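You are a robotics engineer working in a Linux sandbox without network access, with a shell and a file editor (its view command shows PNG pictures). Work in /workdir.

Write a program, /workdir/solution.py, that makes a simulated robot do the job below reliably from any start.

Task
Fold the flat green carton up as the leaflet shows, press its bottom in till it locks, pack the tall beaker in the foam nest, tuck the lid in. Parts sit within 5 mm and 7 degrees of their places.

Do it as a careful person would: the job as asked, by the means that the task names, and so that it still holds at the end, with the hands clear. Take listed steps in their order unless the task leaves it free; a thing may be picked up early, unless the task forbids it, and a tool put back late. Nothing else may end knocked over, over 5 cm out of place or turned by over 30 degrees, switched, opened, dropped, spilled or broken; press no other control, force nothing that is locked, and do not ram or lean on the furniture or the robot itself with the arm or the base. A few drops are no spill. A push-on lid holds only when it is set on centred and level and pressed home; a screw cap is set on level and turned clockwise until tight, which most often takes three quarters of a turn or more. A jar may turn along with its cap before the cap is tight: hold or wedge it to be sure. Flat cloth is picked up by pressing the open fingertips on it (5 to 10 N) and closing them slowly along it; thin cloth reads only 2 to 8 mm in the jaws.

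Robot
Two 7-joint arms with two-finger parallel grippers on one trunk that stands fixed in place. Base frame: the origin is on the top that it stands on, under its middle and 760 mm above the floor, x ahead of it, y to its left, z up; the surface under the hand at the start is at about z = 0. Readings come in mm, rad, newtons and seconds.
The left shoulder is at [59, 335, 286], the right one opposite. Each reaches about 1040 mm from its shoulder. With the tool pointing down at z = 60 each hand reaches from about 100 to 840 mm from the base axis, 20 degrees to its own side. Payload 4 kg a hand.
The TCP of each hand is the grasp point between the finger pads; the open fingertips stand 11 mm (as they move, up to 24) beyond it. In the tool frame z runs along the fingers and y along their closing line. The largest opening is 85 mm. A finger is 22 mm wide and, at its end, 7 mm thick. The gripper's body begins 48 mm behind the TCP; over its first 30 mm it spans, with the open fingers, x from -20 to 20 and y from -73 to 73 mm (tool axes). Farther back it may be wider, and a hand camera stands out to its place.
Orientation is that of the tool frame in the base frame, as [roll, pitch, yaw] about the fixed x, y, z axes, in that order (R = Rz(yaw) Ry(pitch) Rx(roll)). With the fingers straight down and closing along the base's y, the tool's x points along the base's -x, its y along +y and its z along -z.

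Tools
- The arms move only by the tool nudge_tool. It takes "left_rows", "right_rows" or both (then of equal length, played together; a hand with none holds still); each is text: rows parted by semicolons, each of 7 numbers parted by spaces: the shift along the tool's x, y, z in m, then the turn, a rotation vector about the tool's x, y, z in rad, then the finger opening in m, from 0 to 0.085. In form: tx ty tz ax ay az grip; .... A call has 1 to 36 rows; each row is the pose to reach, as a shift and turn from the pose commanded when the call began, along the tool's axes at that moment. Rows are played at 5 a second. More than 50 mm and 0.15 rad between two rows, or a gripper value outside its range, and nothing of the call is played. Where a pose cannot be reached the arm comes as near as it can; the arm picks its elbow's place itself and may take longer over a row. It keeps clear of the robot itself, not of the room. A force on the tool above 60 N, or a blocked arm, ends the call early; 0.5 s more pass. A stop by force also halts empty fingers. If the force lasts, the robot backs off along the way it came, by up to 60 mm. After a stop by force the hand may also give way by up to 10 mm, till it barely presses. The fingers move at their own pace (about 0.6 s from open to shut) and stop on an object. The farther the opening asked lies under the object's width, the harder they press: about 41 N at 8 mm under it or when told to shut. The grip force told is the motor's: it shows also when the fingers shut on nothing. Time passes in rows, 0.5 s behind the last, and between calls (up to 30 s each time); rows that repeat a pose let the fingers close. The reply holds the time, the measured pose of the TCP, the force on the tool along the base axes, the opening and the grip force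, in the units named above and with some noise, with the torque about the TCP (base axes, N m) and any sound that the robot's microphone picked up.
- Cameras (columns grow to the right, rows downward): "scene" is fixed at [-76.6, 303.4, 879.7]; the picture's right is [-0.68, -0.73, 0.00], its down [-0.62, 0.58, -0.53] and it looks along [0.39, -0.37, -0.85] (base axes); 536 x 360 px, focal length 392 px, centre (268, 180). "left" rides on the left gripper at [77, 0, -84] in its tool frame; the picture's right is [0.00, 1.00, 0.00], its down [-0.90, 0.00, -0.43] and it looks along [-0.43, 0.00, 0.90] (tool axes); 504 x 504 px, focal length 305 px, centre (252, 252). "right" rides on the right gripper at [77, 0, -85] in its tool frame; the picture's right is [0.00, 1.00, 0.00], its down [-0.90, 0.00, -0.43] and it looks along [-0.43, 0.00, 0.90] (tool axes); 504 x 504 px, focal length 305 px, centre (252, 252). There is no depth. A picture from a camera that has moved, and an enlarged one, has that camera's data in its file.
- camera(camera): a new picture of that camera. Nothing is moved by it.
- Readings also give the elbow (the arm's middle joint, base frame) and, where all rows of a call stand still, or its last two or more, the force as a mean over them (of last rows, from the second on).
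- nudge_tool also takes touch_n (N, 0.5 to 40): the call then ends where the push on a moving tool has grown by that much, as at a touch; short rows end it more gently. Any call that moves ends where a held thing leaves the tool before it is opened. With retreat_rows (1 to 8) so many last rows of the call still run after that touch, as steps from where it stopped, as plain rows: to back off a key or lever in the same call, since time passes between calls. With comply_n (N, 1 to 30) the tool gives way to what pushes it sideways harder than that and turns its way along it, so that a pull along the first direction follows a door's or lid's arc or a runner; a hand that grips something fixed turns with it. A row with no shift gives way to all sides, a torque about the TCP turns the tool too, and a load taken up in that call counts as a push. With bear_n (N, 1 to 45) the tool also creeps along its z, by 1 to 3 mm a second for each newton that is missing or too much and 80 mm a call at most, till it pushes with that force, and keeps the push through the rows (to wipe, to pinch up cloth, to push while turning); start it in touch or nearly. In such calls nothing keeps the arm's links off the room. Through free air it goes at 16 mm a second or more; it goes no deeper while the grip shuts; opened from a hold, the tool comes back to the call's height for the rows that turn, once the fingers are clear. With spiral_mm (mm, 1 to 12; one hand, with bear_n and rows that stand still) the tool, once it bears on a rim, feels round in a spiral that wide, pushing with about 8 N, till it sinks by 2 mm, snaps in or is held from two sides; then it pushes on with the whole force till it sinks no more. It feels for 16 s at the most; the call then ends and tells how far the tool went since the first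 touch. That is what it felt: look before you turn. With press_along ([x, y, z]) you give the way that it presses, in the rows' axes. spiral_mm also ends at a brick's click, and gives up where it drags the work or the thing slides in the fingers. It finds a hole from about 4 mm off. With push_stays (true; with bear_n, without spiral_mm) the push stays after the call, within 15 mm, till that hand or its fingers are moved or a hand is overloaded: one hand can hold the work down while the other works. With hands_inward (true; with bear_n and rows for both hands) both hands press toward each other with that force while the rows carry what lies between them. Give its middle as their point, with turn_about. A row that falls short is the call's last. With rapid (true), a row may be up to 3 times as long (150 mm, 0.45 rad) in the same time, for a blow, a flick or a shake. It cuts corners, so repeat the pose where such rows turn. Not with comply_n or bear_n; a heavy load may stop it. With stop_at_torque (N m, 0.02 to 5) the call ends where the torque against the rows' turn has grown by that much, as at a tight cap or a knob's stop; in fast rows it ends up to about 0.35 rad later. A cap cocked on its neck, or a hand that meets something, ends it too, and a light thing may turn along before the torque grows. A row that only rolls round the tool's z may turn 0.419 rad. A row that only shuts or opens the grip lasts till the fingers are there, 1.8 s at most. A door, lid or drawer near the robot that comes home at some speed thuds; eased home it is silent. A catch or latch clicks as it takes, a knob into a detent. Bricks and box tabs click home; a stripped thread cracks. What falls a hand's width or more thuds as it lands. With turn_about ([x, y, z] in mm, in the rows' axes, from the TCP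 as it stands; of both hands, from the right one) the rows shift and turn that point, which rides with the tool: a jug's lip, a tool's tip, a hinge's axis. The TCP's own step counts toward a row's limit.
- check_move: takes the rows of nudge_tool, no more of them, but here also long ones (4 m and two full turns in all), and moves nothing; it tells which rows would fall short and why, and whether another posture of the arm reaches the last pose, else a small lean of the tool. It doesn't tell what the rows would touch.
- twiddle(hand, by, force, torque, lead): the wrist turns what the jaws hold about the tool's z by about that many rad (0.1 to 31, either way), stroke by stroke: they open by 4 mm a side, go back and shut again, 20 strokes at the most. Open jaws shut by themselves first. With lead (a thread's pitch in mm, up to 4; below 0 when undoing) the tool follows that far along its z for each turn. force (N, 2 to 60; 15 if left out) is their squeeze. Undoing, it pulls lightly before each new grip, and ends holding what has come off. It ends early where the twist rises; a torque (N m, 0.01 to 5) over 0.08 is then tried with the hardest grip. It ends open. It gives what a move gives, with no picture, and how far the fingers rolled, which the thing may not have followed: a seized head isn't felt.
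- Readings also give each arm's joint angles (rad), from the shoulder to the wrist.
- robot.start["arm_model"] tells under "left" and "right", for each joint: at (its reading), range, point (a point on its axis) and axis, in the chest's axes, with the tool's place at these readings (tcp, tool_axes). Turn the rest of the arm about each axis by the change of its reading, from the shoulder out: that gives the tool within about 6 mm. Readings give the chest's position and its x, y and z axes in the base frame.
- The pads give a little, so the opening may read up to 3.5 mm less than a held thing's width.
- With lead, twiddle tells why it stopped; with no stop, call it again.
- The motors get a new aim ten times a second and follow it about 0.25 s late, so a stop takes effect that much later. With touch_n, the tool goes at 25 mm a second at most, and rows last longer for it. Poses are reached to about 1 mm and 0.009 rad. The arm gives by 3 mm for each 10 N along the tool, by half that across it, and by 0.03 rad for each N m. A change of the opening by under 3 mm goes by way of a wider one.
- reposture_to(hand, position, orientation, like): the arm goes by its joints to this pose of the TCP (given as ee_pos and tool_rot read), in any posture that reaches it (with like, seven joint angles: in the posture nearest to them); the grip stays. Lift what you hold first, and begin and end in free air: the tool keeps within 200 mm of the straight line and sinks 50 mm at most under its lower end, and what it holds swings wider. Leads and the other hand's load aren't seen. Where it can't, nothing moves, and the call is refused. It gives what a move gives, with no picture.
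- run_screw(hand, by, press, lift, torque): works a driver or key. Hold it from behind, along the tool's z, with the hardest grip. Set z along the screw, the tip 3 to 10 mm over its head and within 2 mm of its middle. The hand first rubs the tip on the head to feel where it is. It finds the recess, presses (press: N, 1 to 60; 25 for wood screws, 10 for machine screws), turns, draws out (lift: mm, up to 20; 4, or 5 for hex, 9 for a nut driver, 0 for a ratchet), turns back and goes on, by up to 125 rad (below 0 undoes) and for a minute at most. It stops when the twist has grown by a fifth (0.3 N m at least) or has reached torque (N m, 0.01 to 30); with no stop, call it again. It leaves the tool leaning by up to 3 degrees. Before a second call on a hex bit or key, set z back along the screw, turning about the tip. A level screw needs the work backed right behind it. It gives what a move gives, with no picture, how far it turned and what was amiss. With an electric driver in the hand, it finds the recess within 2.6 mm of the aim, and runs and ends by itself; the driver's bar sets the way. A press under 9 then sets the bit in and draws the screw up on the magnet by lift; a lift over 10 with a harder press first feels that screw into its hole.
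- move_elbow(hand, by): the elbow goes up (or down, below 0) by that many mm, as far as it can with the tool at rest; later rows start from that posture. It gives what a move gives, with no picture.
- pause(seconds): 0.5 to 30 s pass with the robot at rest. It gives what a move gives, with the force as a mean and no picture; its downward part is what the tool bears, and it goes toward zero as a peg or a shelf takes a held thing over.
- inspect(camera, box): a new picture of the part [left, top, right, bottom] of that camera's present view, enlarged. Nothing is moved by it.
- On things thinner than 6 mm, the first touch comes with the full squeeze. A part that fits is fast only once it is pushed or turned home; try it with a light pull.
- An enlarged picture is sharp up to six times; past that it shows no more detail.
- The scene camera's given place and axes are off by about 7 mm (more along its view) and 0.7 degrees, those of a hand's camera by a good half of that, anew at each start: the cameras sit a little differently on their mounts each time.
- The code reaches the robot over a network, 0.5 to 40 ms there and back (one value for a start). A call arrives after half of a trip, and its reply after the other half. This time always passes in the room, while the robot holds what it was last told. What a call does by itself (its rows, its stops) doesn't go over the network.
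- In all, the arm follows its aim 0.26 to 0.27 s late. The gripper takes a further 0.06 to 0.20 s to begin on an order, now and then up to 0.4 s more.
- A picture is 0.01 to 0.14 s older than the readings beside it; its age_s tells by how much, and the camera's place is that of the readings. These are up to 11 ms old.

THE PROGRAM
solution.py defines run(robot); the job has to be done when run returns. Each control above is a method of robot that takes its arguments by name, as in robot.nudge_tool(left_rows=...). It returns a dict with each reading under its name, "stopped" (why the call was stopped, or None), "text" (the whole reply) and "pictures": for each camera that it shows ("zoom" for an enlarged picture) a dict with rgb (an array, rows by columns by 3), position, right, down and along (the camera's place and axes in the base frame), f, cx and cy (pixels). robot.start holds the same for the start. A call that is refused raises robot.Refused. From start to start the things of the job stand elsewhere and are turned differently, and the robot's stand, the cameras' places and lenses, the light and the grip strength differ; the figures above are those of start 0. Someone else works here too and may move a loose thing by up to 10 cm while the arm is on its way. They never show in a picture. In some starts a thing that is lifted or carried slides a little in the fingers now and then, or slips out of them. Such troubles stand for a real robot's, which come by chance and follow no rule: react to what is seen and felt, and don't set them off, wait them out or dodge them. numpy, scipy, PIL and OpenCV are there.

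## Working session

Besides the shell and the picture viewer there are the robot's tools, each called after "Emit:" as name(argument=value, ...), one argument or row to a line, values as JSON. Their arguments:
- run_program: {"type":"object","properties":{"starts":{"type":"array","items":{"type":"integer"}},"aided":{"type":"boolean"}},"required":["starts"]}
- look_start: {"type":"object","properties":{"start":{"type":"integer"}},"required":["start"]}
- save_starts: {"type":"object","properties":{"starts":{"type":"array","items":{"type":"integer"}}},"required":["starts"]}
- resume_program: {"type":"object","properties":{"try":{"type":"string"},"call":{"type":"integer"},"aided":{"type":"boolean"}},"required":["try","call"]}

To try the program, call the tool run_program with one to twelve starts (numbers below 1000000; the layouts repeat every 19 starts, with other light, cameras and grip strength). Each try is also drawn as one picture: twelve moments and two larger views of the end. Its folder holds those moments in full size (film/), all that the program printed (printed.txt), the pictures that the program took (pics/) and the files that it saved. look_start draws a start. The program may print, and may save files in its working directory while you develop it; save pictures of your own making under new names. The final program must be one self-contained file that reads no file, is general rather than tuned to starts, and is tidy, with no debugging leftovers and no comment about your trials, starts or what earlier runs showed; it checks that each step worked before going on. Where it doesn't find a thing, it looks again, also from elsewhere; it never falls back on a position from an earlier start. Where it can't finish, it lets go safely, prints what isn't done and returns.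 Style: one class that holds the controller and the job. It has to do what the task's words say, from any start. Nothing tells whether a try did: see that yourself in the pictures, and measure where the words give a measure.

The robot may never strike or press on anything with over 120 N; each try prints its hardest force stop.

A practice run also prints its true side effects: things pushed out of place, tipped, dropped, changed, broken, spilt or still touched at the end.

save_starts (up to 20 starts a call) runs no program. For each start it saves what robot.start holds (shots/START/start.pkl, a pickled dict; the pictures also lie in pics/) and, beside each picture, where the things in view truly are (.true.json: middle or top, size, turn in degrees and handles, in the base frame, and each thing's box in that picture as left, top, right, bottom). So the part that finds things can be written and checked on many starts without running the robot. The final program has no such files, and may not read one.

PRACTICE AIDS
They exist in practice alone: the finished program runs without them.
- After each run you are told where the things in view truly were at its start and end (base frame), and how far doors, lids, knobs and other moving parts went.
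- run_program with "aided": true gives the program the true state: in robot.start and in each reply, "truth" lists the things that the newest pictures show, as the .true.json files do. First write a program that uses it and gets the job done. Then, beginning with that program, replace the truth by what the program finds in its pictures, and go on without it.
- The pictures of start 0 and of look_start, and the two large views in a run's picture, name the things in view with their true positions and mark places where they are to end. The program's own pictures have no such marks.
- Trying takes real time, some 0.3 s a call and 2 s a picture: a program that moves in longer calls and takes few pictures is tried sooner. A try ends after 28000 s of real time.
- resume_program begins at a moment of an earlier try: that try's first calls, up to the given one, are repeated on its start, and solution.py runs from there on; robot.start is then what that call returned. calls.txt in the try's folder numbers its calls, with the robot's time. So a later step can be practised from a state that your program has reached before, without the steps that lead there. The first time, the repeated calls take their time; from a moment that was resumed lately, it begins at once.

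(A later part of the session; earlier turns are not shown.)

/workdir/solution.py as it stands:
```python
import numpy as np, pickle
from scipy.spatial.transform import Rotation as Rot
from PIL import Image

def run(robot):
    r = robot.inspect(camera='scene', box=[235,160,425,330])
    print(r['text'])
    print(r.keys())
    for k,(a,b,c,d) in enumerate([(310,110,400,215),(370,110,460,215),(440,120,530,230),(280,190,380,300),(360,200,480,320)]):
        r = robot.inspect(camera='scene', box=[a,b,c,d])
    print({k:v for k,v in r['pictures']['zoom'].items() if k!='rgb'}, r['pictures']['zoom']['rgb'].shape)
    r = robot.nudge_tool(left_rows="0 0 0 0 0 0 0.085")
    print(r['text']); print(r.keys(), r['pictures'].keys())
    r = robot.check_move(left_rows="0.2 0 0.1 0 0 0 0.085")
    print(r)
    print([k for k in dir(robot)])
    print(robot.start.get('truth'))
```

```bash
cd /workdir; ls -R runs/003_start8; cat runs/003_start8/calls.txt; head -c 4500 runs/003_start8/printed.txt
```

```text
runs/003_start8:
calls.txt
film
film.png
pics
printed.txt
solution.py

runs/003_start8/film:
00_0s.png
01_0s.png
02_0s.png
03_0s.png
04_0s.png
05_0s.png
06_1s.png
07_1s.png
08_1s.png
09_1s.png
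10_1s.png
11_1s.png

runs/003_start8/pics:
000_left.json
000_left.png
000_right.json
000_right.png
000_scene.json
000_scene.png
001_zoom.json
001_zoom.png
002_zoom.json
002_zoom.png
003_zoom.json
003_zoom.png
004_zoom.json
004_zoom.png
005_zoom.json
005_zoom.png
006_zoom.json
006_zoom.png
1 0.0 s inspect
2 0.1 s inspect
3 0.1 s inspect
4 0.1 s inspect
5 0.1 s inspect
6 0.1 s inspect
7 0.9 s nudge_tool
8 0.9 s check_move
2.12 times; it has an f, cx and cy of its own
dict_keys(['stopped', 'text', '2.12 times; it has an f, cx and cy of its own', 'truth', 'pictures'])
{'position': array([  67.9, -645.3,  376.2]), 'right': array([ 0.8911, -0.4539,  0.    ]), 'down': array([-0.129 , -0.2533, -0.9587]), 'along': array([ 0.4351,  0.8543, -0.2843]), 'f': 1483.6, 'cx': -188.0, 'cy': -60.0, 'age_s': 0.093} (360, 536, 3)
t: 0.9
left_ee_pos: [411.2, 473.5, 267.6]
left_tool_rot: [3.141, 0.0, 3.141]
left_wrist_force: [-0.1, 0.0, 0.2]
left_mean force: [0.16, 0.05, 0.13]
left_moment: [0.0, 0.03, 0.01]
left_opening: 85.4
left_finger_force: 0.1
left_joint angles: [0.222, 0.248, 0.771, 1.77, -0.185, 1.197, -2.539]
left_elbow: [167.7, 312.1, 693.3]
right_ee_pos: [374.2, 37.2, 301.4]
right_tool_rot: [-3.141, 0.0, 3.141]
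right_wrist_force: [0.9, 0.8, -0.3]
right_mean force: [0.02, -0.11, -0.06]
right_moment: [0.01, 0.0, -0.02]
right_opening: 85.0
right_finger_force: 0.2
right_joint angles: [0.878, 0.426, 0.028, 1.33, -0.012, 1.386, 2.292]
right_elbow: [175.1, -203.1, 669.0]
left joints allow a turn about the tool's z of: [5.934, -1.571]
chest position: [-0.0, -0.2, 285.9]
chest axes: [[1.0, 0.0, 0.0], [0.0, 1.0, 0.0], [0.0, 0.0, 1.0]]
dict_keys(['stopped', 'text', 't', 'left_ee_pos', 'left_tool_rot', 'left_wrist_force', 'left_mean force', 'left_moment', 'left_opening', 'left_finger_force', 'left_joint angles', 'left_elbow', 'right_ee_pos', 'right_tool_rot', 'right_wrist_force', 'right_mean force', 'right_moment', 'right_opening', 'right_finger_force', 'right_joint angles', 'right_elbow', "left joints allow a turn about the tool's z of", 'chest position', 'chest axes', 'truth', 'pictures']) dict_keys([])
{'stopped': None, 'text': 'every row is in reach', 'every row is in reach': '', 'truth': [{'name': 'green beaker carton', 'centre': [366.0, 385.0, 0.0], 'size': [107.0, 120.0, 1.0], 'yaw': 26.0, 'tilt': 0, 'foot_top_z': [0.0, 1.0]}, {'name': 'foam nest', 'centre': [258.0, 169.0, 32.0], 'size': [103.0, 93.0, 48.0], 'yaw': 20.0, 'tilt': 0, 'foot_top_z': [8.0, 56.0]}, {'name': 'tall beaker', 'centre': [439.0, 134.0, 54.0], 'size': [58.0, 58.0, 92.0], 'yaw': -166.0, 'tilt': 0, 'foot_top_z': [8.0, 100.0]}, {'name': 'tuck flap', 'centre': [607.0, 413.0, 235.0], 'handles': [[606.0, 413.0, 234.0]], 'moves': 'turns', 'axis': [-0.01, -1.0, -0.01], 'pivot': [612.0, 413.0, 244.0], 'now': 63.0, 'shut_open': [90.0, 0.0]}, {'name': 'front wall', 'centre': [611.0, 413.0, 178.0], 'moves': 'turns', 'axis': [-0.01, -0.01, 1.0], 'pivot': [612.0, 360.0, 119.0], 'now': 89.9, 'shut_open': [0.0, 90.0]}, {'name':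 'tuck flap', 'centre': [620.0, 535.0, 133.0], 'handles': [[619.0, 535.0, 132.0]], 'moves': 'turns', 'axis': [-0.03, -1.0, 0.0], 'pivot': [623.0, 535.0, 143.0], 'now': 86.0, 'shut_open': [90.0, 0.0]}, {'name': 'lid', 'centre': [661.0, 413.0, 242.0], 'handles': [[620.0, 413.0, 243.0]], 'moves': 'turns', 'axis': [-0.01, -1.0, -0.01], 'pivot': [710.0, 412.0, 240.0], 'now': 87.2, 'shut_open': [90.0, -15.0]}, {'name': 'tuck flap', 'centre': [613.0, 417.0, 111.0], 'handles': [[613.0, 417.0, 110.0]], 'moves': 'turns', 'axis': [-0.01, -1.0, 0.0], 'pivot': [618.0, 417.0, 120.0], 'now': 58.0, 'shut_open': [90.0, 0.0]}, {'name': 'other side wall', 'centre': [662.0, 467.0, 180.0], 'moves': 'turns', 'axis': [0.01, 0.01, -1.0], 'pivot': [711.0, 466.0, 121.0], 'now': 89.9, 'shut_open': [0.0, 90.0]}, {'name': 'green beaker carton first dust flap', 'centre': [426.0, 502.0, 4.0], 'handles': [[417.0, 513.0, 4.0]], 'moves': 'turns', 'axis': [0.9, 0.44, 0.07], 'pivot': [432.0, 483.0, 4.0], 'now': -0.0, 'shut_open': [90.0, 0.0]}, {'name': 'green beaker carton front wall', 'centre': [454.0, 426.0, 9.0], 'moves': 'turns', 'axis': [-0.44, 0.9, 0.0], 'pivot': [527.0, 397.0, 8.0], 'now': 4.0, 'shut_open': [90.0, 4.0]}, {'name': 'green beaker carton side wall', 'centre': [458.0, 429.0, 4.0], 'handles': [[458.0, 430.0, 4.0]], 'moves': 'turns', 'axis': [0.44, -0.9, 0.0], 'pivot': [440.0, 355.0, 2.0], 'now': 4.0, 'shut_open': [90.0, 4.0]}, {'name': 'tuck flap', 'centre': [620.0, 296.0, 267.0], 'handles': [[619.0, 296.0, 265.0]], 'moves': 'turns', 'axis': [0.0, -1.0, 0.0], 'pivot': [624.0, 296.0, 275.0], 'now': 87.0, 'shut_open': [90.0, 0.0]}, {'name': 'green beaker carton second dust flap', 'centre': [329.0, 455.0, 6.0], 'handles': [[321.0, 466.0, 6.0]], 'moves': 'turns', 'axis': [-0.9, -0.44, -0.07],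 'pivot': [335.0, 436.0, 6.0], 'now': 0.0, 'shut_open': [90.0, 0.0]}, {'name': 'notched bottom flap', 'c
```

```bash
cd /workdir; python3 -c "
from PIL import Image
import glob
ims=[Image.open(f) for f in sorted(glob.glob('runs/003_start8/pics/*zoom.png'))]
M=Image.new('RGB',(536*3,360*2))
for j,im in enumerate(ims): M.paste(im,((j%3)*536,(j//3)*360))
M.save('tmp/a.png')"
```

```text
(no output)
```

View /workdir/tmp/a.png

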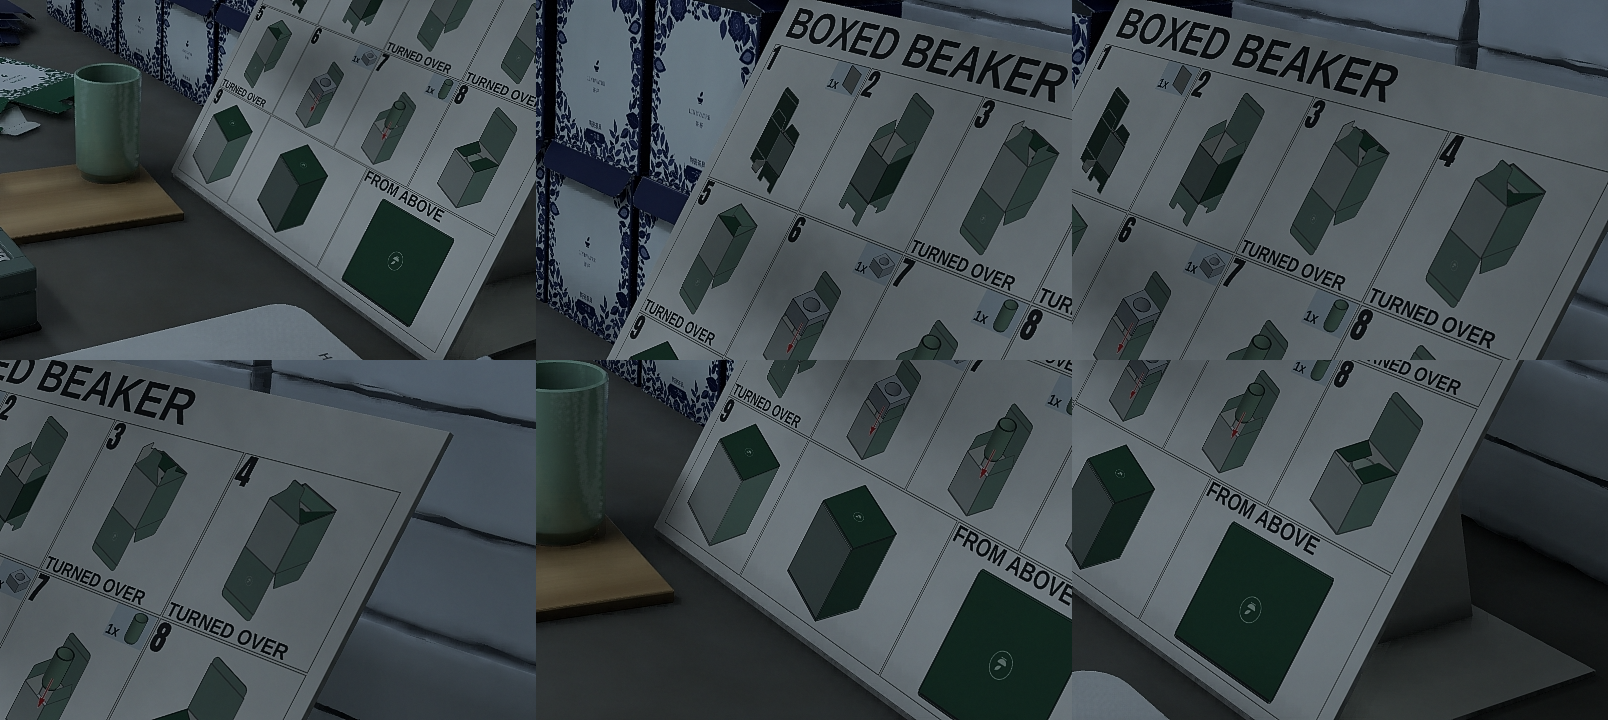

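```bash
cd /workdir; mkdir -p dev; cat > dev/base.py <<'E'
import numpy as np, pickle, json
from scipy.spatial.transform import Rotation as Rot
from PIL import Image
np.set_printoptions(precision=1, suppress=True, linewidth=200)

def unit(v):
    v = np.asarray(v, float); return v / np.linalg.norm(v)
def frame(z, y):
    z = unit(z); y = unit(np.asarray(y, float) - z * np.dot(y, z))
    return np.column_stack([np.cross(y, z), y, z])
def rot(axis, deg):
    return Rot.from_rotvec(unit(axis) * np.radians(deg)).as_matrix()
def down(deg=0):
    return rot([0, 0, 1], deg) @ frame([0, 0, -1], [0, 1, 0])
Z = np.array([0, 0, 1.])

class Base:
    def __init__(s, robot):
        s.r = robot; s.last = robot.start; s.truth = robot.start.get('truth')
        s.cmd = {h: s.pose(h) for h in ('left', 'right')}
        s.grip = {h: min(85, s.last[h + '_opening']) if s.last[h+'_finger_force']<3 else 0 for h in ('left', 'right')}
    def pose(s, h):
        return np.array(s.last[h + '_ee_pos'], float), Rot.from_euler('xyz', s.last[h + '_tool_rot']).as_matrix()
    def take(s, r):
        if 't' in r and 'left_ee_pos' in r: s.last = r
        if 'truth' in r: s.truth = r['truth']
        return r
    def interp(s, h, way, mm, rad):
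        p, R = s.cmd[h]; g = s.grip[h]; out = []
        for w in way:
            p1 = p if w[0] is None else np.array(w[0], float)
            R1 = R if len(w) < 2 or w[1] is None else w[1]
            g1 = g if len(w) < 3 or w[2] is None else w[2]
            rv = Rot.from_matrix(R.T @ R1).as_rotvec()
            n = max(1, int(np.ceil(max(np.linalg.norm(p1 - p) / mm, np.linalg.norm(rv) / rad) - 1e-6)))
            for k in range(1, n + 1):
                out.append((p + (p1 - p) * k / n, R @ Rot.from_rotvec(rv * k / n).as_matrix(), g1))
            p, R, g = p1, R1, g1
        return out
    def rows(s, h, poses):
        p0, R0 = s.cmd[h]
        return '; '.join(' '.join('%.5f' % v for v in (*(R0.T @ (p - p0) / 1000), *Rot.from_matrix(R0.T @ R).as_rotvec(), min(.085, max(0, g / 1000)))) for p, R, g in poses)
    def go(s, mm=40, rad=.13, left=None, right=None, **kw):
        paths = {h: s.interp(h, w, mm, rad) for h, w in (('left', left), ('right', right)) if w}
        n = max(len(p) for p in paths.values())
        for h in paths: paths[h] += [paths[h][-1]] * (n - len(paths[h]))
        k = 0
        while k < n:
            m = min(36, n - k)
            for h in paths:
                for j in range(m):
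                    if np.linalg.norm(Rot.from_matrix(s.cmd[h][1].T @ paths[h][k + j][1]).as_rotvec()) > 2.8: m = j; break
            r = s.take(s.r.nudge_tool(**{h + '_rows': s.rows(h, p[k:k + m]) for h, p in paths.items()}, **kw))
            k += m
            for h in paths:
                s.cmd[h] = paths[h][k - 1][:2]; s.grip[h] = paths[h][k - 1][2]
            if r['stopped']:
                print('STOP', r['stopped'])
                for h in paths: s.cmd[h] = s.pose(h)
                break
        for h in paths:
            e = s.pose(h)[0] - s.cmd[h][0]
            ea = np.degrees(np.linalg.norm(Rot.from_matrix(s.pose(h)[1].T @ s.cmd[h][1]).as_rotvec()))
            if np.linalg.norm(e) > 4 or ea > 2: print('  OFF', h, e, round(ea, 1), [l for l in r['text'].split('\n') if 'short' in l or 'reach' in l])
        return r
    def mv(s, h, p=None, R=None, g=None, **kw):
        return s.go(**{h: [(p, R, g)]}, **kw)
    def st(s, tag=''):
        r = s.last
        for h in ('left', 'right'):
            print(tag, h[0], np.array(r[h + '_ee_pos']), 'F', np.array(r.get(h + '_mean force', r[h + '_wrist_force'])), 'op', r[h + '_opening'], r[h + '_finger_force'], 'q', [round(v,2) for v in r[h + '_joint angles']])
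        for l in r['text'].split('\n'):
            if 'sound' in l or 'click' in l or 'thud' in l: print('   ', l)
    def pic(s, c, box=None):
        r = s.take(s.r.camera(camera=c) if box is None else s.r.inspect(camera=c, box=box))
        return next(iter(r['pictures'].values()))
    def thing(s, name):
        for t in s.truth or []:
            if t['name'] == name: return t
    def parts(s):
        for t in s.truth or []:
            if t['name'].startswith('green') or t['name'] in ('foam nest', 'tall beaker'): print('   ', {k: v for k, v in t.items() if k not in ('moves',)})
    def cam_pose(s, at, along, dist, right):
        a = unit(along); rr = unit(np.asarray(right, float) - a * np.dot(a, right)); d = np.cross(a, rr)
        C = np.column_stack([rr, d, a]); T = np.column_stack([[0, 1, 0], [-.902, 0, -.432], [-.432, 0, .902]])
        R = C @ np.linalg.inv(T); R = Rot.from_matrix(R).as_matrix()
        return np.asarray(at, float) - a * dist - R @ [77, 0, -84.5], R
E
cat > dev/t1.py <<'E'
def run(robot):
    b = Base(robot)
    c = np.array([248,69,0.]); 
    u = np.array([np.cos(np.radians(44)), np.sin(np.radians(44)), 0]); v = np.cross(Z,u)
    b.go(left=[b.cam_pose(c+u*50+v*40, -Z, 330, [0,1,0])], right=[((430,-230,330),)])
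    b.st()
    b.pic('left'); b.parts()
    for box in ([0,0,252,252],[252,0,504,252],[0,150,252,402],[252,150,504,402]):
        b.pic('left', box)
    b.parts()
    b.go(left=[((350,300,300),down(0))])
    print(b.r.check_move(right_rows=b.rows('right',b.interp('right',[b.cam_pose((520,-260,130),(1,0,-.7),340,(0,1,0))],40,.13)))['text'])
    b.go(right=[b.cam_pose((520,-260,130),(1,0,-.7),340,(0,1,0))])
    b.st()
    b.pic('right')
    for box in ([80,80,252,252],[252,80,424,252],[80,200,252,372],[252,200,424,372]):
        b.pic('right', box)
E
cat dev/base.py dev/t1.py > solution.py
```

```text
(no output)
```

Emit:
run_program(
  starts=[0],
  aided=true,
)

```text
start 0: the program ran to its end; ended at 6 s after 14 calls; force stops 0; side effects: none; picture: runs/004_start0/film.png
truly, at the start (base frame, mm): green beaker carton middle [248.0, 69.0, 0.0], turned 44.0 degrees; foam nest middle [198.0, -94.0, 32.0], turned -68.0 degrees; tall beaker middle [344.0, -71.0, 54.0], turned -138.0 degrees; tuck flap middle [557.0, 163.0, 235.0], turned to 63.0 degrees (shut 90.0, open 0.0); front wall middle [561.0, 163.0, 178.0], turned to 89.9 degrees (shut 0.0, open 90.0); lid middle [610.0, 163.0, 242.0], turned to 87.2 degrees (shut 90.0, open -15.0); other side wall middle [611.0, 217.0, 180.0], turned to 89.9 degrees (shut 0.0, open 90.0); tuck flap middle [563.0, 167.0, 111.0], turned to 58.0 degrees (shut 90.0, open 0.0); notched bottom flap middle [591.0, 163.0, 122.0], turned to 89.9 degrees (shut 90.0, open 0.0); tuck flap middle [570.0, 285.0, 133.0], turned to 86.0 degrees (shut 90.0, open 0.0); second dust flap middle [613.0, 81.0, 242.0], turned to 80.0 degrees (shut 90.0, open 0.0); other side wall middle [616.0, 101.0, 179.0],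 turned to 89.9 degrees (shut 0.0, open 90.0); first dust flap middle [614.0, -106.0, 242.0], turned to 80.0 degrees (shut 90.0, open 0.0); tuck flap middle [572.0, -71.0, 270.0], turned to 78.0 degrees (shut 90.0, open 0.0); tuck flap middle [570.0, 46.0, 267.0], turned to 87.0 degrees (shut 90.0, open 0.0); lid middle [617.0, 167.0, 120.0], turned to 90.1 degrees (shut 90.0, open -15.0)
truly, at the end (base frame, mm): green beaker carton middle [248.0, 69.0, 0.0], turned 44.0 degrees; foam nest middle [198.0, -94.0, 32.0], turned -68.0 degrees; tall beaker middle [344.0, -71.0, 54.0], turned -138.0 degrees; tuck flap middle [557.0, 163.0, 235.0], turned to 63.0 degrees (shut 90.0, open 0.0); front wall middle [561.0, 163.0, 178.0], turned to 89.9 degrees (shut 0.0, open 90.0); boxed beaker leaflet middle [535.0, -303.0, 124.0], turned -90.0 degrees; tuck flap middle [572.0, -71.0, 270.0], turned to 78.0 degrees (shut 90.0, open 0.0); gift carton blank middle [350.0, 425.0, 38.0], turned -90.0 degrees; second hooked bottom flap middle [273.0, 403.0, 38.0], turned to 3.6 degrees (shut 90.0, open 0.0); gift carton blank middle [337.0, 423.0, 33.0], turned -93.0 degrees; gift carton blank middle [323.0, 418.0, 30.0], turned -98.0 degrees; gift carton blank middle [321.0, 419.0, 27.0], turned -98.0 degrees; count key middle [189.0, -258.0, 37.0], slid to -0.0 (shut 0.0, open 5.0); lid middle [610.0, 163.0, 242.0], turned to 87.2 degrees (shut 90.0, open -15.0); bottom tongue flap middle [265.0, 424.0, 40.0], turned to -3.5 degrees (shut 90.0, open 0.0); zero key middle [189.0, -297.0, 37.0], slid to -0.0 (shut 0.0, open 5.0)
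truly, parts that move: tuck flap turns from 90 (shut) to 0 (open) degrees: 63 at the start, 63 to 63 on the way, 63 at the end; front wall turns from 0 (shut) to 90 (open) degrees: 89.9 at the start, 89.9 to 90 on the way, 89.9 at the end; lid turns from 90 (shut) to -15 (open) degrees: 87.2 at the start, 87.2 to 87.2 on the way, 87.2 at the end; other side wall turns from 0 (shut) to 90 (open) degrees: 89.9 at the start, 89.9 to 89.9 on the way, 89.9 at the end; tuck flap turns from 90 (shut) to 0 (open) degrees: 58 at the start, 58 to 58 on the way, 58 at the end; notched bottom flap turns from 90 (shut) to 0 (open) degrees: 89.9 at the start, 89.9 to 89.9 on the way, 89.9 at the end; tuck flap turns from 90 (shut) to 0 (open) degrees: 86 at the start, 86 to 86 on the way, 86 at the end; second dust flap turns from 90 (shut) to 0 (open) degrees: 80 at the start, 80 to 80 on the way, 80 at the end
open': [90.0, 0.0]}
    {'name': 'green beaker carton', 'centre': [248.0, 69.0, 0.0], 'size': [107.0, 120.0, 1.0], 'yaw': 44.0, 'tilt': 0, 'foot_top_z': [0.0, 1.0]}
    {'name': 'foam nest', 'centre': [198.0, -94.0, 32.0], 'size': [103.0, 93.0, 48.0], 'yaw': -68.0, 'tilt': 0, 'foot_top_z': [8.0, 56.0]}
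    {'name': 'tall beaker', 'centre': [344.0, -71.0, 54.0], 'size': [58.0, 58.0, 92.0], 'yaw': -138.0, 'tilt': 0, 'foot_top_z': [8.0, 100.0]}
    {'name': 'green beaker carton front wall', 'centre': [318.0, 135.0, 9.0], 'axis': [-0.7, 0.72, 0.0], 'pivot': [397.0, 131.0, 8.0], 'now': 4.0, 'shut_open': [90.0, 4.0]}
    {'name': 'green beaker carton side wall', 'centre': [321.0, 139.0, 4.0], 'handles': [[321.0, 139.0, 4.0]], 'axis': [0.7, -0.72, 0.0], 'pivot': [328.0, 63.0, 2.0], 'now': 4.0, 'shut_open': [90.0, 4.0]}
    {'name': 'green beaker carton first dust flap', 'centre': [268.0, 199.0, 4.0], 'handles': [[256.0, 206.0, 4.0]], 'axis': [0.71, 0.7, 0.07], 'pivot': [280.0, 182.0, 4.0], 'now': -0.0, 'shut_open': [90.0, 0.0]}
    {'name': 'green beaker carton other side wall', 'centre': [245.0, 65.0, 6.0], 'axis': [0.7, -0.72, 0.0], 'pivot': [251.0, -12.0, 2.0], 'now': 4.0, 'shut_open': [90.0, 4.0]}
    {'name': 'green beaker carton second dust flap', 'centre': [191.0, 124.0, 6.0], 'handles': [[179.0, 132.0, 6.0]], 'axis': [-0.71, -0.7, -0.07], 'pivot': [203.0, 107.0, 6.0], 'now': 0.0, 'shut_open': [90.0, 0.0]}
    {'name': 'green beaker carton notched bottom flap', 'centre': [378.0, 74.0, 9.0], 'handles': [[385.0, 67.0, 9.0]], 'axis': [0.72, 0.7, 0.0], 'pivot': [357.0, 95.0, 9.0], 'now': 0.3, 'shut_open': [90.0, 0.0]}
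    {'name': 'green beaker carton lid', 'centre': [172.0, 147.0, 0.0], 'handles': [[143.0, 176.0, 0.0]], 'axis': [0.72, 0.7, 0.0], 'pivot': [206.0, 111.0, 0.0], 'now': 0.0, 'shut_open': [90.0, 0.0]}
    {'name': 'green beaker carton bottom tongue flap', 'centre': [308.0, 7.0, 1.0], 'handles': [[317.0, -2.0, 0.0]], 'axis': [-0.72, -0.7, 0.0], 'pivot': [289.0, 26.0, 0.0], 'now': 0.0, 'shut_open': [90.0, 0.0]}
    {'name': 'green beaker carton second hooked bottom flap', 'centre': [287.0, -2.0, 5.0], 'handles': [[295.0, -23.0, 4.0]], 'axis': [0.71, 0.7, 0.07], 'pivot': [285.0, 23.0, 6.0], 'now': 0.0, 'shut_open': [90.0, 0.0]}
every row is in reach
 l [349.9 300.3 300.7] F [ 1.3  1.  -0.6] op 85.3 0.1 q [-0.63, 0.0, -0.73, 1.88, 0.01, 1.26, 3.05]
 r [ 351.1 -258.   290.4] F [ 0.7 -0.3  0.3] op 85.7 0.0 q [-0.34, -0.38, -0.5, 2.29, -0.15, 0.68, 3.05]
```

```bash
cd /workdir; cat > tmp/mp.py <<'E'
import sys, glob, numpy as np
from PIL import Image, ImageDraw
# usage: mp.py out cols gain files...
out, cols, gain = sys.argv[1], int(sys.argv[2]), float(sys.argv[3])
fs = sys.argv[4:]
ims=[Image.open(f).convert('RGB') for f in fs]
W=max(i.width for i in ims); H=max(i.height for i in ims)
M=Image.new('RGB',(W*cols,H*((len(ims)+cols-1)//cols)))
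for j,(f,im) in enumerate(zip(fs,ims)):
    im=Image.fromarray((255*(np.asarray(im)/255.)**(1/gain)).astype('uint8'))
    ImageDraw.Draw(im).text((4,4),f.split('/')[-1][:-4],fill=(255,255,0))
    M.paste(im,((j%cols)*W,(j//cols)*H))
M.save(out)
E
ls runs/004_start0/pics | grep png; head -3 runs/004_start0/printed.txt; python3 tmp/mp.py tmp/a.png 3 1.5 runs/004_start0/pics/00[1-6]*.png; python3 tmp/mp.py tmp/b.png 2 1.5 runs/004_start0/pics/00[7-9]*.png runs/004_start0/pics/010*.png
```

```text
000_left.png
000_right.png
000_scene.png
002_left.png
003_zoom.png
004_zoom.png
005_zoom.png
006_zoom.png
011_right.png
012_zoom.png
013_zoom.png
014_zoom.png
015_zoom.png
 l [289.4 130.3 222.1] F [0.6 0.1 1.2] op 85.3 0.0 q [-0.06, 0.51, -0.81, 1.77, 0.06, 1.35, 2.37]
 r [ 429.  -228.8  329.5] F [-0.3  0.1 -0.6] op 85.7 0.0 q [-0.56, 0.37, -1.16, 1.56, 0.34, 1.43, 2.52]
    {'name': 'green beaker carton', 'centre': [248.0, 69.0, 0.0], 'size': [107.0, 120.0, 1.0], 'yaw': 44.0, 'tilt': 0, 'foot_top_z': [0.0, 1.0]}Traceback (most recent call last):
  File "/workdir/tmp/mp.py", line 6, in <module>
    ims=[Image.open(f).convert('RGB') for f in fs]
         ~~~~~~~~~~^^^
    fp = builtins.open(filename, "rb")
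FileNotFoundError: [Errno 2] No such file or directory: 'runs/004_start0/pics/00[7-9]*.png'
```

View /workdir/tmp/a.png

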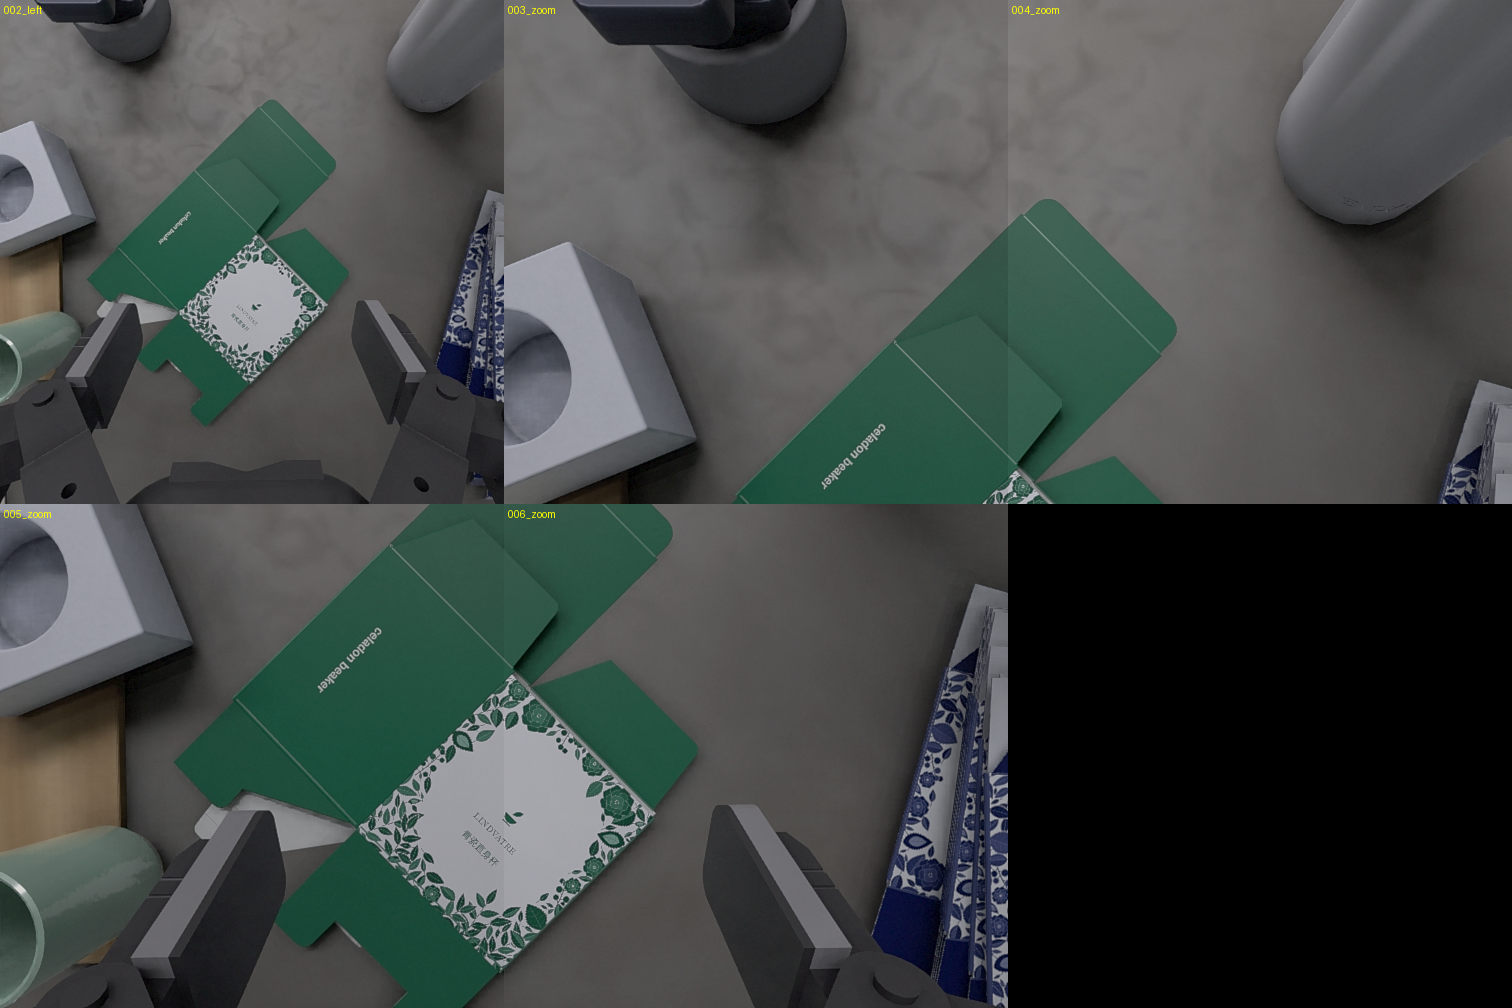

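View /workdir/tmp/b.png

```text
The path /workdir/tmp/b.png does not exist. Please provide a valid path.
```

```bash
cd /workdir; python3 -c "
from PIL import Image
import numpy as np
ims=[Image.open(f'runs/004_start0/pics/{n}.png').rotate(180) for n in ('011_right','015_zoom','014_zoom','011_right','013_zoom','012_zoom')]
M=Image.new('RGB',(504*3,504*2))
for j,im in enumerate(ims): M.paste(Image.fromarray((255*(np.asarray(im.convert('RGB'))/255.)**(1/1.5)).astype('uint8')),((j%3)*504,(j//3)*504))
M.save('tmp/b.png')"
```

```text
(no output)
```

View /workdir/tmp/b.png

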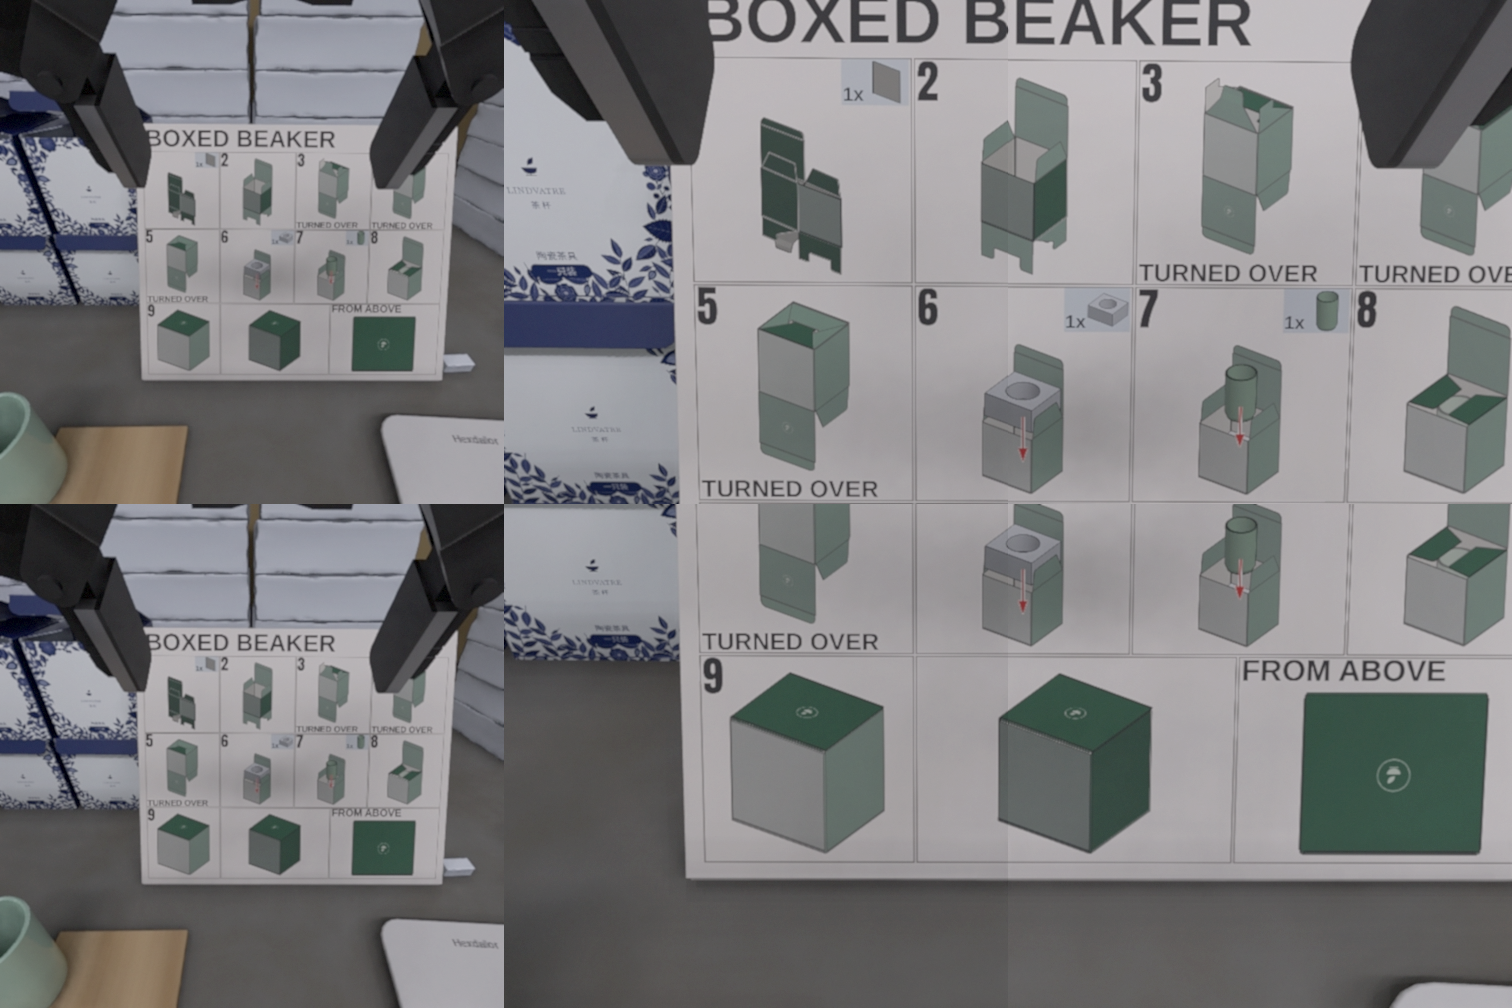

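```bash
cd /workdir; cat > tmp/rect.py <<'E'
import json, numpy as np, cv2
def load(f):
    p=json.load(open(f+'.json')); p['rgb']=cv2.imread(f+'.png'); return p
def proj(p,P):
    d=P-np.array(p['position']); z=d@np.array(p['along'])
    return np.stack([p['cx']+p['f']*(d@np.array(p['right']))/z, p['cy']+p['f']*(d@np.array(p['down']))/z],-1)
if __name__=='__main__':
    c=np.array([248,69,0.]); a=np.radians(44); u=np.array([np.cos(a),np.sin(a),0]); v=np.array([-u[1],u[0],0])
    S=3.5
    U,V=np.meshgrid(np.arange(-80,180,1/S),np.arange(200,-150,-1/S))
    H=np.where((V>100)&(U<56),0.5,np.clip(2+(U+53)*0.07,0,9)); H=np.where((V>61)&(U>56),2+(U-53)*.07,H)
    P=c+U[...,None]*u+V[...,None]*v+H[...,None]*np.array([0,0,1])
    out=np.zeros(U.shape+(3,),'uint8')
    for n in ('002_left','003_zoom','004_zoom','005_zoom','006_zoom'):
        p=load('runs/004_start0/pics/'+n); q=(proj(p,P)-.5).astype('float32')
        im=cv2.remap(p['rgb'],q[...,0],q[...,1],cv2.INTER_CUBIC)
        m=(q>1).all(-1)&(q<502).all(-1); out[m]=im[m]
    out=(255*(out/255.)**(1/1.7)).astype('uint8')
    for x in range(-80,180,20):
        cv2.line(out,(int((x+80)*S),0),(int((x+80)*S),2000),(0,255,255),1); cv2.putText(out,str(x),(int((x+80)*S)+2,12),0,.4,(0,0,255))
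    for y in range(-140,200,20):
        cv2.line(out,(0,int((200-y)*S)),(2000,int((200-y)*S)),(0,255,255),1); cv2.putText(out,str(y),(2,int((200-y)*S)-2),0,.4,(0,0,255))
    cv2.imwrite('tmp/a.png',out)
E
python3 tmp/rect.py; grep -h "hooked\|tuck" runs/004_start0/printed.txt | sort -u; python3 - <<'E'
import json,glob
for f in glob.glob('/workdir/shots/*/pics/*.true.json'):
    th=json.load(open(f))['things']
    for t in th:
        if t['name'] in ('green beaker carton first hooked bottom flap','green beaker carton tuck flap'): print(f,t)
names=set()
for f in glob.glob('/workdir/shots/*/pics/*.true.json'):
    for t in json.load(open(f))['things']: names.add(t['name'])
print(names)
E
```

```text
    {'name': 'green beaker carton second hooked bottom flap', 'centre': [287.0, -2.0, 5.0], 'handles': [[295.0, -23.0, 4.0]], 'axis': [0.71, 0.7, 0.07], 'pivot': [285.0, 23.0, 6.0], 'now': 0.0, 'shut_open': [90.0, 0.0]}
{'tuck flap', 'other side wall', 'lid', 'green beaker carton other side wall', 'green beaker carton first dust flap', 'notched bottom flap', 'front wall', 'green beaker carton side wall', 'side wall', 'gift carton blank', 'boxed beaker leaflet', 'green beaker carton', 'green beaker carton front wall', 'white foam pad', 'second hooked bottom flap', 'green beaker carton second dust flap', 'first dust flap', 'second dust flap', 'tall beaker', 'beaker board', 'foam nest'}
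```

View /workdir/tmp/a.png

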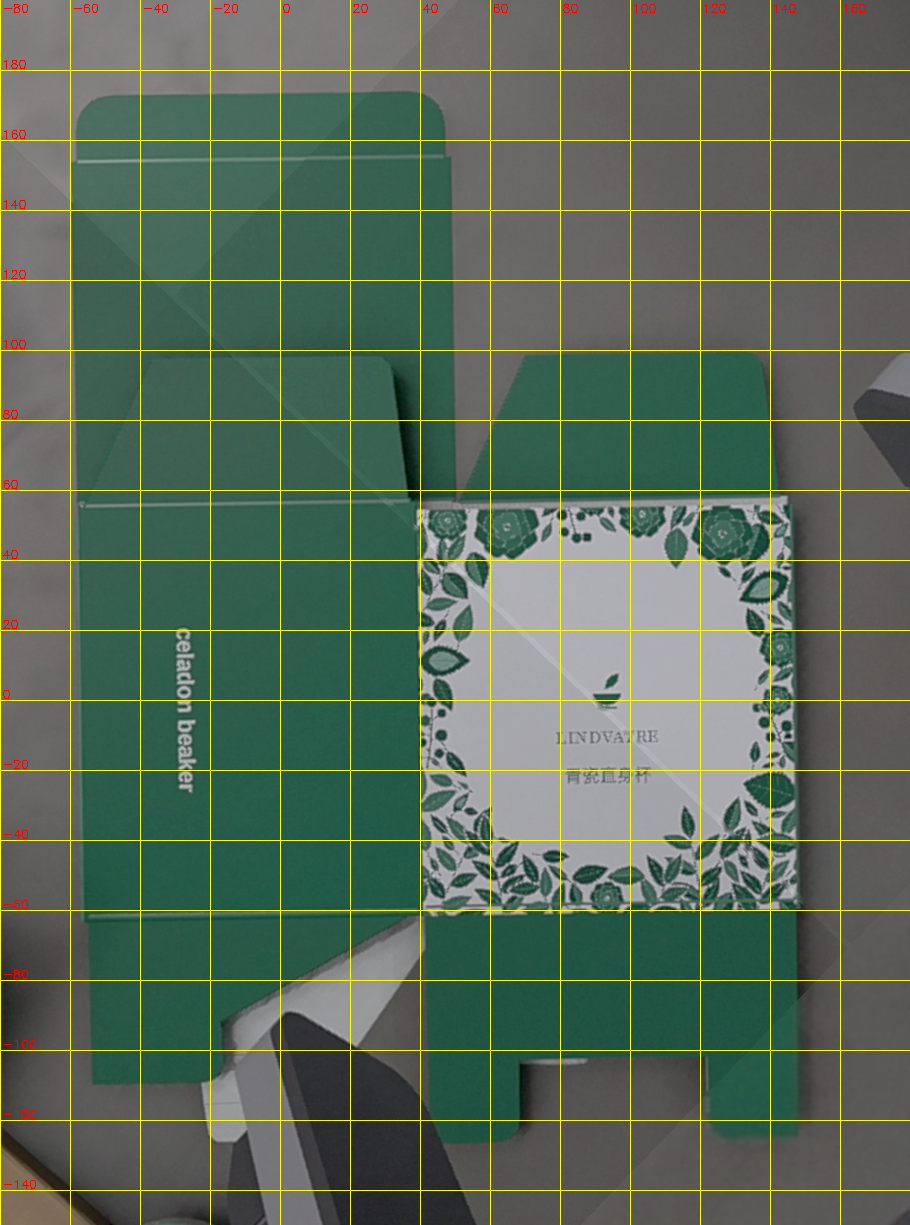

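```bash
cd /workdir; cat >> dev/base.py <<'E'
    def ang(s):
        print('    ang', {t['name'][20:].replace(' bottom flap','').replace(' flap',''): t['now'] for t in s.truth or [] if t['name'].startswith('green beaker carton ')}, [(t['centre'], t['yaw'], t['tilt']) for t in s.truth or [] if t['name']=='green beaker carton'])
E
cat > dev/t2.py <<'E'
def run(robot):
    b = Base(robot)
    c = np.array([248,69,0.]); 
    u = np.array([np.cos(np.radians(44)), np.sin(np.radians(44)), 0]); v = np.cross(Z,u)
    P = lambda a,bb,z: c+u*a+v*bb+Z*z
    b.go(left=[b.cam_pose(c+u*50+v*40, -Z, 330, [0,1,0])], right=[((430,-230,330),)])
    b.pic('left')
    t=np.radians(25)
    zl=-u*np.sin(t)-Z*np.cos(t)
    RL=frame(zl,u)
    b.go(left=[(P(200,0,200),RL,0)], right=[((300,-50,300),None,0),(P(0,140,200),frame(-Z,-u),0)])
    b.st()
    b.mv('right',P(0,140,35))
    b.mv('right',P(0,140,15),touch_n=3,mm=3); b.st('touch')
    b.go(right=[(None,)]*5,bear_n=10,push_stays=True); b.st('bear')
    b.mv('left',P(165,0,15)-zl*24)
    b.mv('left',P(165,0,-5)-zl*24,touch_n=2,mm=2); b.st('touch')
    tip=b.pose('left')[0]+zl*24; z0=tip[2]+1
    print('tip',tip)
    b.mv('left',P(160,0,z0)-zl*24)
    b.pic('left'); b.pic('right')
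    b.mv('left',P(152,0,z0)-zl*24,mm=3); b.st(); b.ang()
    def arc(d,r=90):
        n=np.radians(d); return (P(53.5+r*np.cos(n)+7*np.sin(n),0,2+r*np.sin(n)-7*np.cos(n))-zl*24,)
    b.mv('left',P(148,0,z0+8)-zl*24,mm=3); b.st(); b.ang()
    last=15
    for top in (30,60,90,110,130,150):
        b.go(left=[arc(d) for d in range(last,top+1,5)]+[arc(top)]*2); b.st(top); b.ang()
        last=top
        if top>=90:
            b.go(left=[arc(d) for d in range(top,30,-10)]); b.ang()
            last=35
            b.take(robot.pause(seconds=5)); b.ang()
    b.pic('scene')
E
cat dev/base.py dev/t2.py > solution.py
```

```text
(no output)
```

Emit:
run_program(
  starts=[0],
  aided=true,
)

```text
start 0: the program ran to its end; ended at 72 s after 28 calls; force stops 0; side effects: beaker carton side r is still touched; beaker carton lid is still touched; beaker carton front is still touched; picture: runs/005_start0/film.png
truly, at the start (base frame, mm): green beaker carton middle [248.0, 69.0, 0.0], turned 44.0 degrees; foam nest middle [198.0, -94.0, 32.0], turned -68.0 degrees; tall beaker middle [344.0, -71.0, 54.0], turned -138.0 degrees; tuck flap middle [557.0, 163.0, 235.0], turned to 63.0 degrees (shut 90.0, open 0.0); front wall middle [561.0, 163.0, 178.0], turned to 89.9 degrees (shut 0.0, open 90.0); lid middle [610.0, 163.0, 242.0], turned to 87.2 degrees (shut 90.0, open -15.0); other side wall middle [611.0, 217.0, 180.0], turned to 89.9 degrees (shut 0.0, open 90.0); tuck flap middle [563.0, 167.0, 111.0], turned to 58.0 degrees (shut 90.0, open 0.0); notched bottom flap middle [591.0, 163.0, 122.0], turned to 89.9 degrees (shut 90.0, open 0.0); tuck flap middle [570.0, 285.0, 133.0], turned to 86.0 degrees (shut 90.0, open 0.0); second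 dust flap middle [613.0, 81.0, 242.0], turned to 80.0 degrees (shut 90.0, open 0.0); other side wall middle [616.0, 101.0, 179.0], turned to 89.9 degrees (shut 0.0, open 90.0); first dust flap middle [614.0, -106.0, 242.0], turned to 80.0 degrees (shut 90.0, open 0.0); tuck flap middle [572.0, -71.0, 270.0], turned to 78.0 degrees (shut 90.0, open 0.0); tuck flap middle [570.0, 46.0, 267.0], turned to 87.0 degrees (shut 90.0, open 0.0); lid middle [617.0, 167.0, 120.0], turned to 90.1 degrees (shut 90.0, open -15.0)
truly, at the end (base frame, mm): green beaker carton middle [241.0, 65.0, 0.0], turned 41.0 degrees; foam nest middle [188.0, -116.0, 32.0], turned -48.0 degrees; tall beaker middle [344.0, -71.0, 54.0], turned -138.0 degrees; green beaker carton lid middle [169.0, 147.0, 0.0], turned to -0.0 degrees (shut 90.0, open 0.0); green beaker carton tuck flap middle [130.0, 191.0, 1.0], turned to 1.3 degrees (shut 90.0, open 0.0); green beaker carton second dust flap middle [178.0, 116.0, 34.0], turned to 0.0 degrees (shut 90.0, open 0.0); green beaker carton side wall middle [311.0, 125.0, 30.0], turned to 38.0 degrees (shut 90.0, open 4.0); green beaker carton front wall middle [299.0, 114.0, 62.0], turned to 38.0 degrees (shut 90.0, open 4.0); green beaker carton first dust flap middle [260.0, 187.0, 32.0], turned to -0.0 degrees (shut 90.0, open 0.0); green beaker carton notched bottom flap middle [355.0, 50.0, 62.0], turned to 0.3 degrees (shut 90.0, open 0.0); green beaker carton other side wall middle [229.0, 54.0, 32.0], turned to 38.0 degrees (shut 90.0, open 4.0); green beaker carton bottom tongue flap middle [297.0, 0.0, 1.0], turned to 0.1 degrees (shut 90.0, open 0.0); green beaker carton second hooked bottom flap middle [270.0, -13.0, 23.0], turned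 to 0.1 degrees (shut 90.0, open 0.0); tuck flap middle [563.0, 167.0, 111.0], turned to 58.0 degrees (shut 90.0, open 0.0); front wall middle [567.0, 167.0, 58.0], turned to 90.0 degrees (shut 0.0, open 90.0); lid middle [415.0, 374.0, 12.0], turned to 2.4 degrees (shut 90.0, open -15.0)
truly, parts that move: tuck flap turns from 90 (shut) to 0 (open) degrees: 63 at the start, 63 to 63 on the way, 63 at the end; front wall turns from 0 (shut) to 90 (open) degrees: 89.9 at the start, 89.9 to 90 on the way, 90 at the end; lid turns from 90 (shut) to -15 (open) degrees: 87.2 at the start, 87.2 to 87.2 on the way, 87.2 at the end; other side wall turns from 0 (shut) to 90 (open) degrees: 89.9 at the start, 89.9 to 89.9 on the way, 89.9 at the end; tuck flap turns from 90 (shut) to 0 (open) degrees: 58 at the start, 58 to 58 on the way, 58 at the end; notched bottom flap turns from 90 (shut) to 0 (open) degrees: 89.9 at the start, 89.9 to 89.9 on the way, 89.9 at the end; tuck flap turns from 90 (shut) to 0 (open) degrees: 86 at the start, 86 to 86 on the way, 86 at the end; second dust flap turns from 90 (shut) to 0 (open) degrees: 80 at the start, 80 to 80 on the way, 80 at the end
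 'side wall': 104.7, 'first dust': -0.0, 'front wall': 104.7, 'second dust': 0.0, 'notched': 0.3, 'other side wall': 104.7, 'bottom tongue': 0.0, 'second hooked': 0.0} [([241.0, 65.0, 0.0], 41.0, 0)]
    ang {'lid': -0.0, 'tuck': 0.6, 'second dust': 0.0, 'side wall': 38.5, 'front wall': 38.5, 'first dust': -0.0, 'notched': 0.3, 'other side wall': 38.5, 'bottom tongue': 0.0, 'second hooked': 0.0} [([241.0, 65.0, 0.0], 41.0, 0)]
    ang {'lid': -0.0, 'tuck': 0.6, 'second dust': 0.0, 'side wall': 38.7, 'front wall': 38.7, 'first dust': -0.0, 'notched': 0.3, 'other side wall': 38.7, 'bottom tongue': 0.0, 'second hooked': 0.0} [([241.0, 65.0, 0.0], 41.0, 0)]
130 l [257.1  76.7  97.4] F [ 0.  -0.1 -0.2] op 0.0 31.0 q [-0.32, 1.08, -1.43, 2.17, 0.89, 0.86, 2.37]
130 r [154.9 164.7  24.4] F [-2.  -0.9  9.9] op 0.0 30.7 q [0.74, 1.54, -1.64, 1.63, 1.54, 1.63, 3.04]
    ang {'lid': -0.0, 'tuck': 0.6, 'side wall': 123.2, 'first dust': -0.0, 'front wall': 123.2, 'second dust': 0.0, 'notched': 0.3, 'other side wall': 123.2, 'bottom tongue': 0.0, 'second hooked': 0.0} [([241.0, 65.0, 0.0], 41.0, 0)]
    ang {'lid': -0.0, 'tuck': 0.6, 'second dust': 0.0, 'side wall': 39.1, 'front wall': 39.1, 'first dust': -0.0, 'notched': 0.3, 'other side wall': 39.1, 'bottom tongue': 0.0, 'second hooked': 0.0} [([241.0, 65.0, 0.0], 41.0, 0)]
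    ang {'lid': -0.0, 'tuck': 0.6, 'second dust': 0.0, 'side wall': 39.0, 'front wall': 39.0, 'first dust': -0.0, 'notched': 0.3, 'other side wall': 39.0, 'bottom tongue': 0.0, 'second hooked': 0.0} [([241.0, 65.0, 0.0], 41.0, 0)]
  OFF left [ 1.6  3.  13.6] 5.1 []
150 l [241.8  64.5  88.4] F [16.  12.4 36.5] op 0.0 30.9 q [-0.24, 1.13, -1.4, 2.12, 0.85, 0.9, 2.4]
150 r [154.9 163.   24.5] F [ -2.5 -11.1   9.4] op 0.0 30.8 q [0.7, 1.54, -1.64, 1.73, 1.6, 1.59, 2.95]
    ang {'lid': 0.2, 'tuck': 1.3, 'side wall': 136.2, 'first dust': -0.0, 'front wall': 136.2, 'other side wall': 136.2, 'second dust': 0.0, 'notched': 0.3, 'bottom tongue': 0.0, 'second hooked': 0.0} [([241.0, 65.0, 1.0], 41.0, 0)]
    ang {'lid': -0.0, 'tuck': 1.3, 'second dust': 0.0, 'side wall': 37.6, 'front wall': 37.6, 'first dust': -0.0, 'notched': 0.3, 'other side wall': 37.6, 'bottom tongue': 0.1, 'second hooked': 0.1} [([241.0, 65.0, 0.0], 41.0, 0)]
    ang {'lid': -0.0, 'tuck': 1.3, 'second dust': 0.0, 'side wall': 38.0, 'front wall': 38.0, 'first dust': -0.0, 'notched': 0.3, 'other side wall': 38.0, 'bottom tongue': 0.1, 'second hooked': 0.1} [([241.0, 65.0, 0.0], 41.0, 0)]
```

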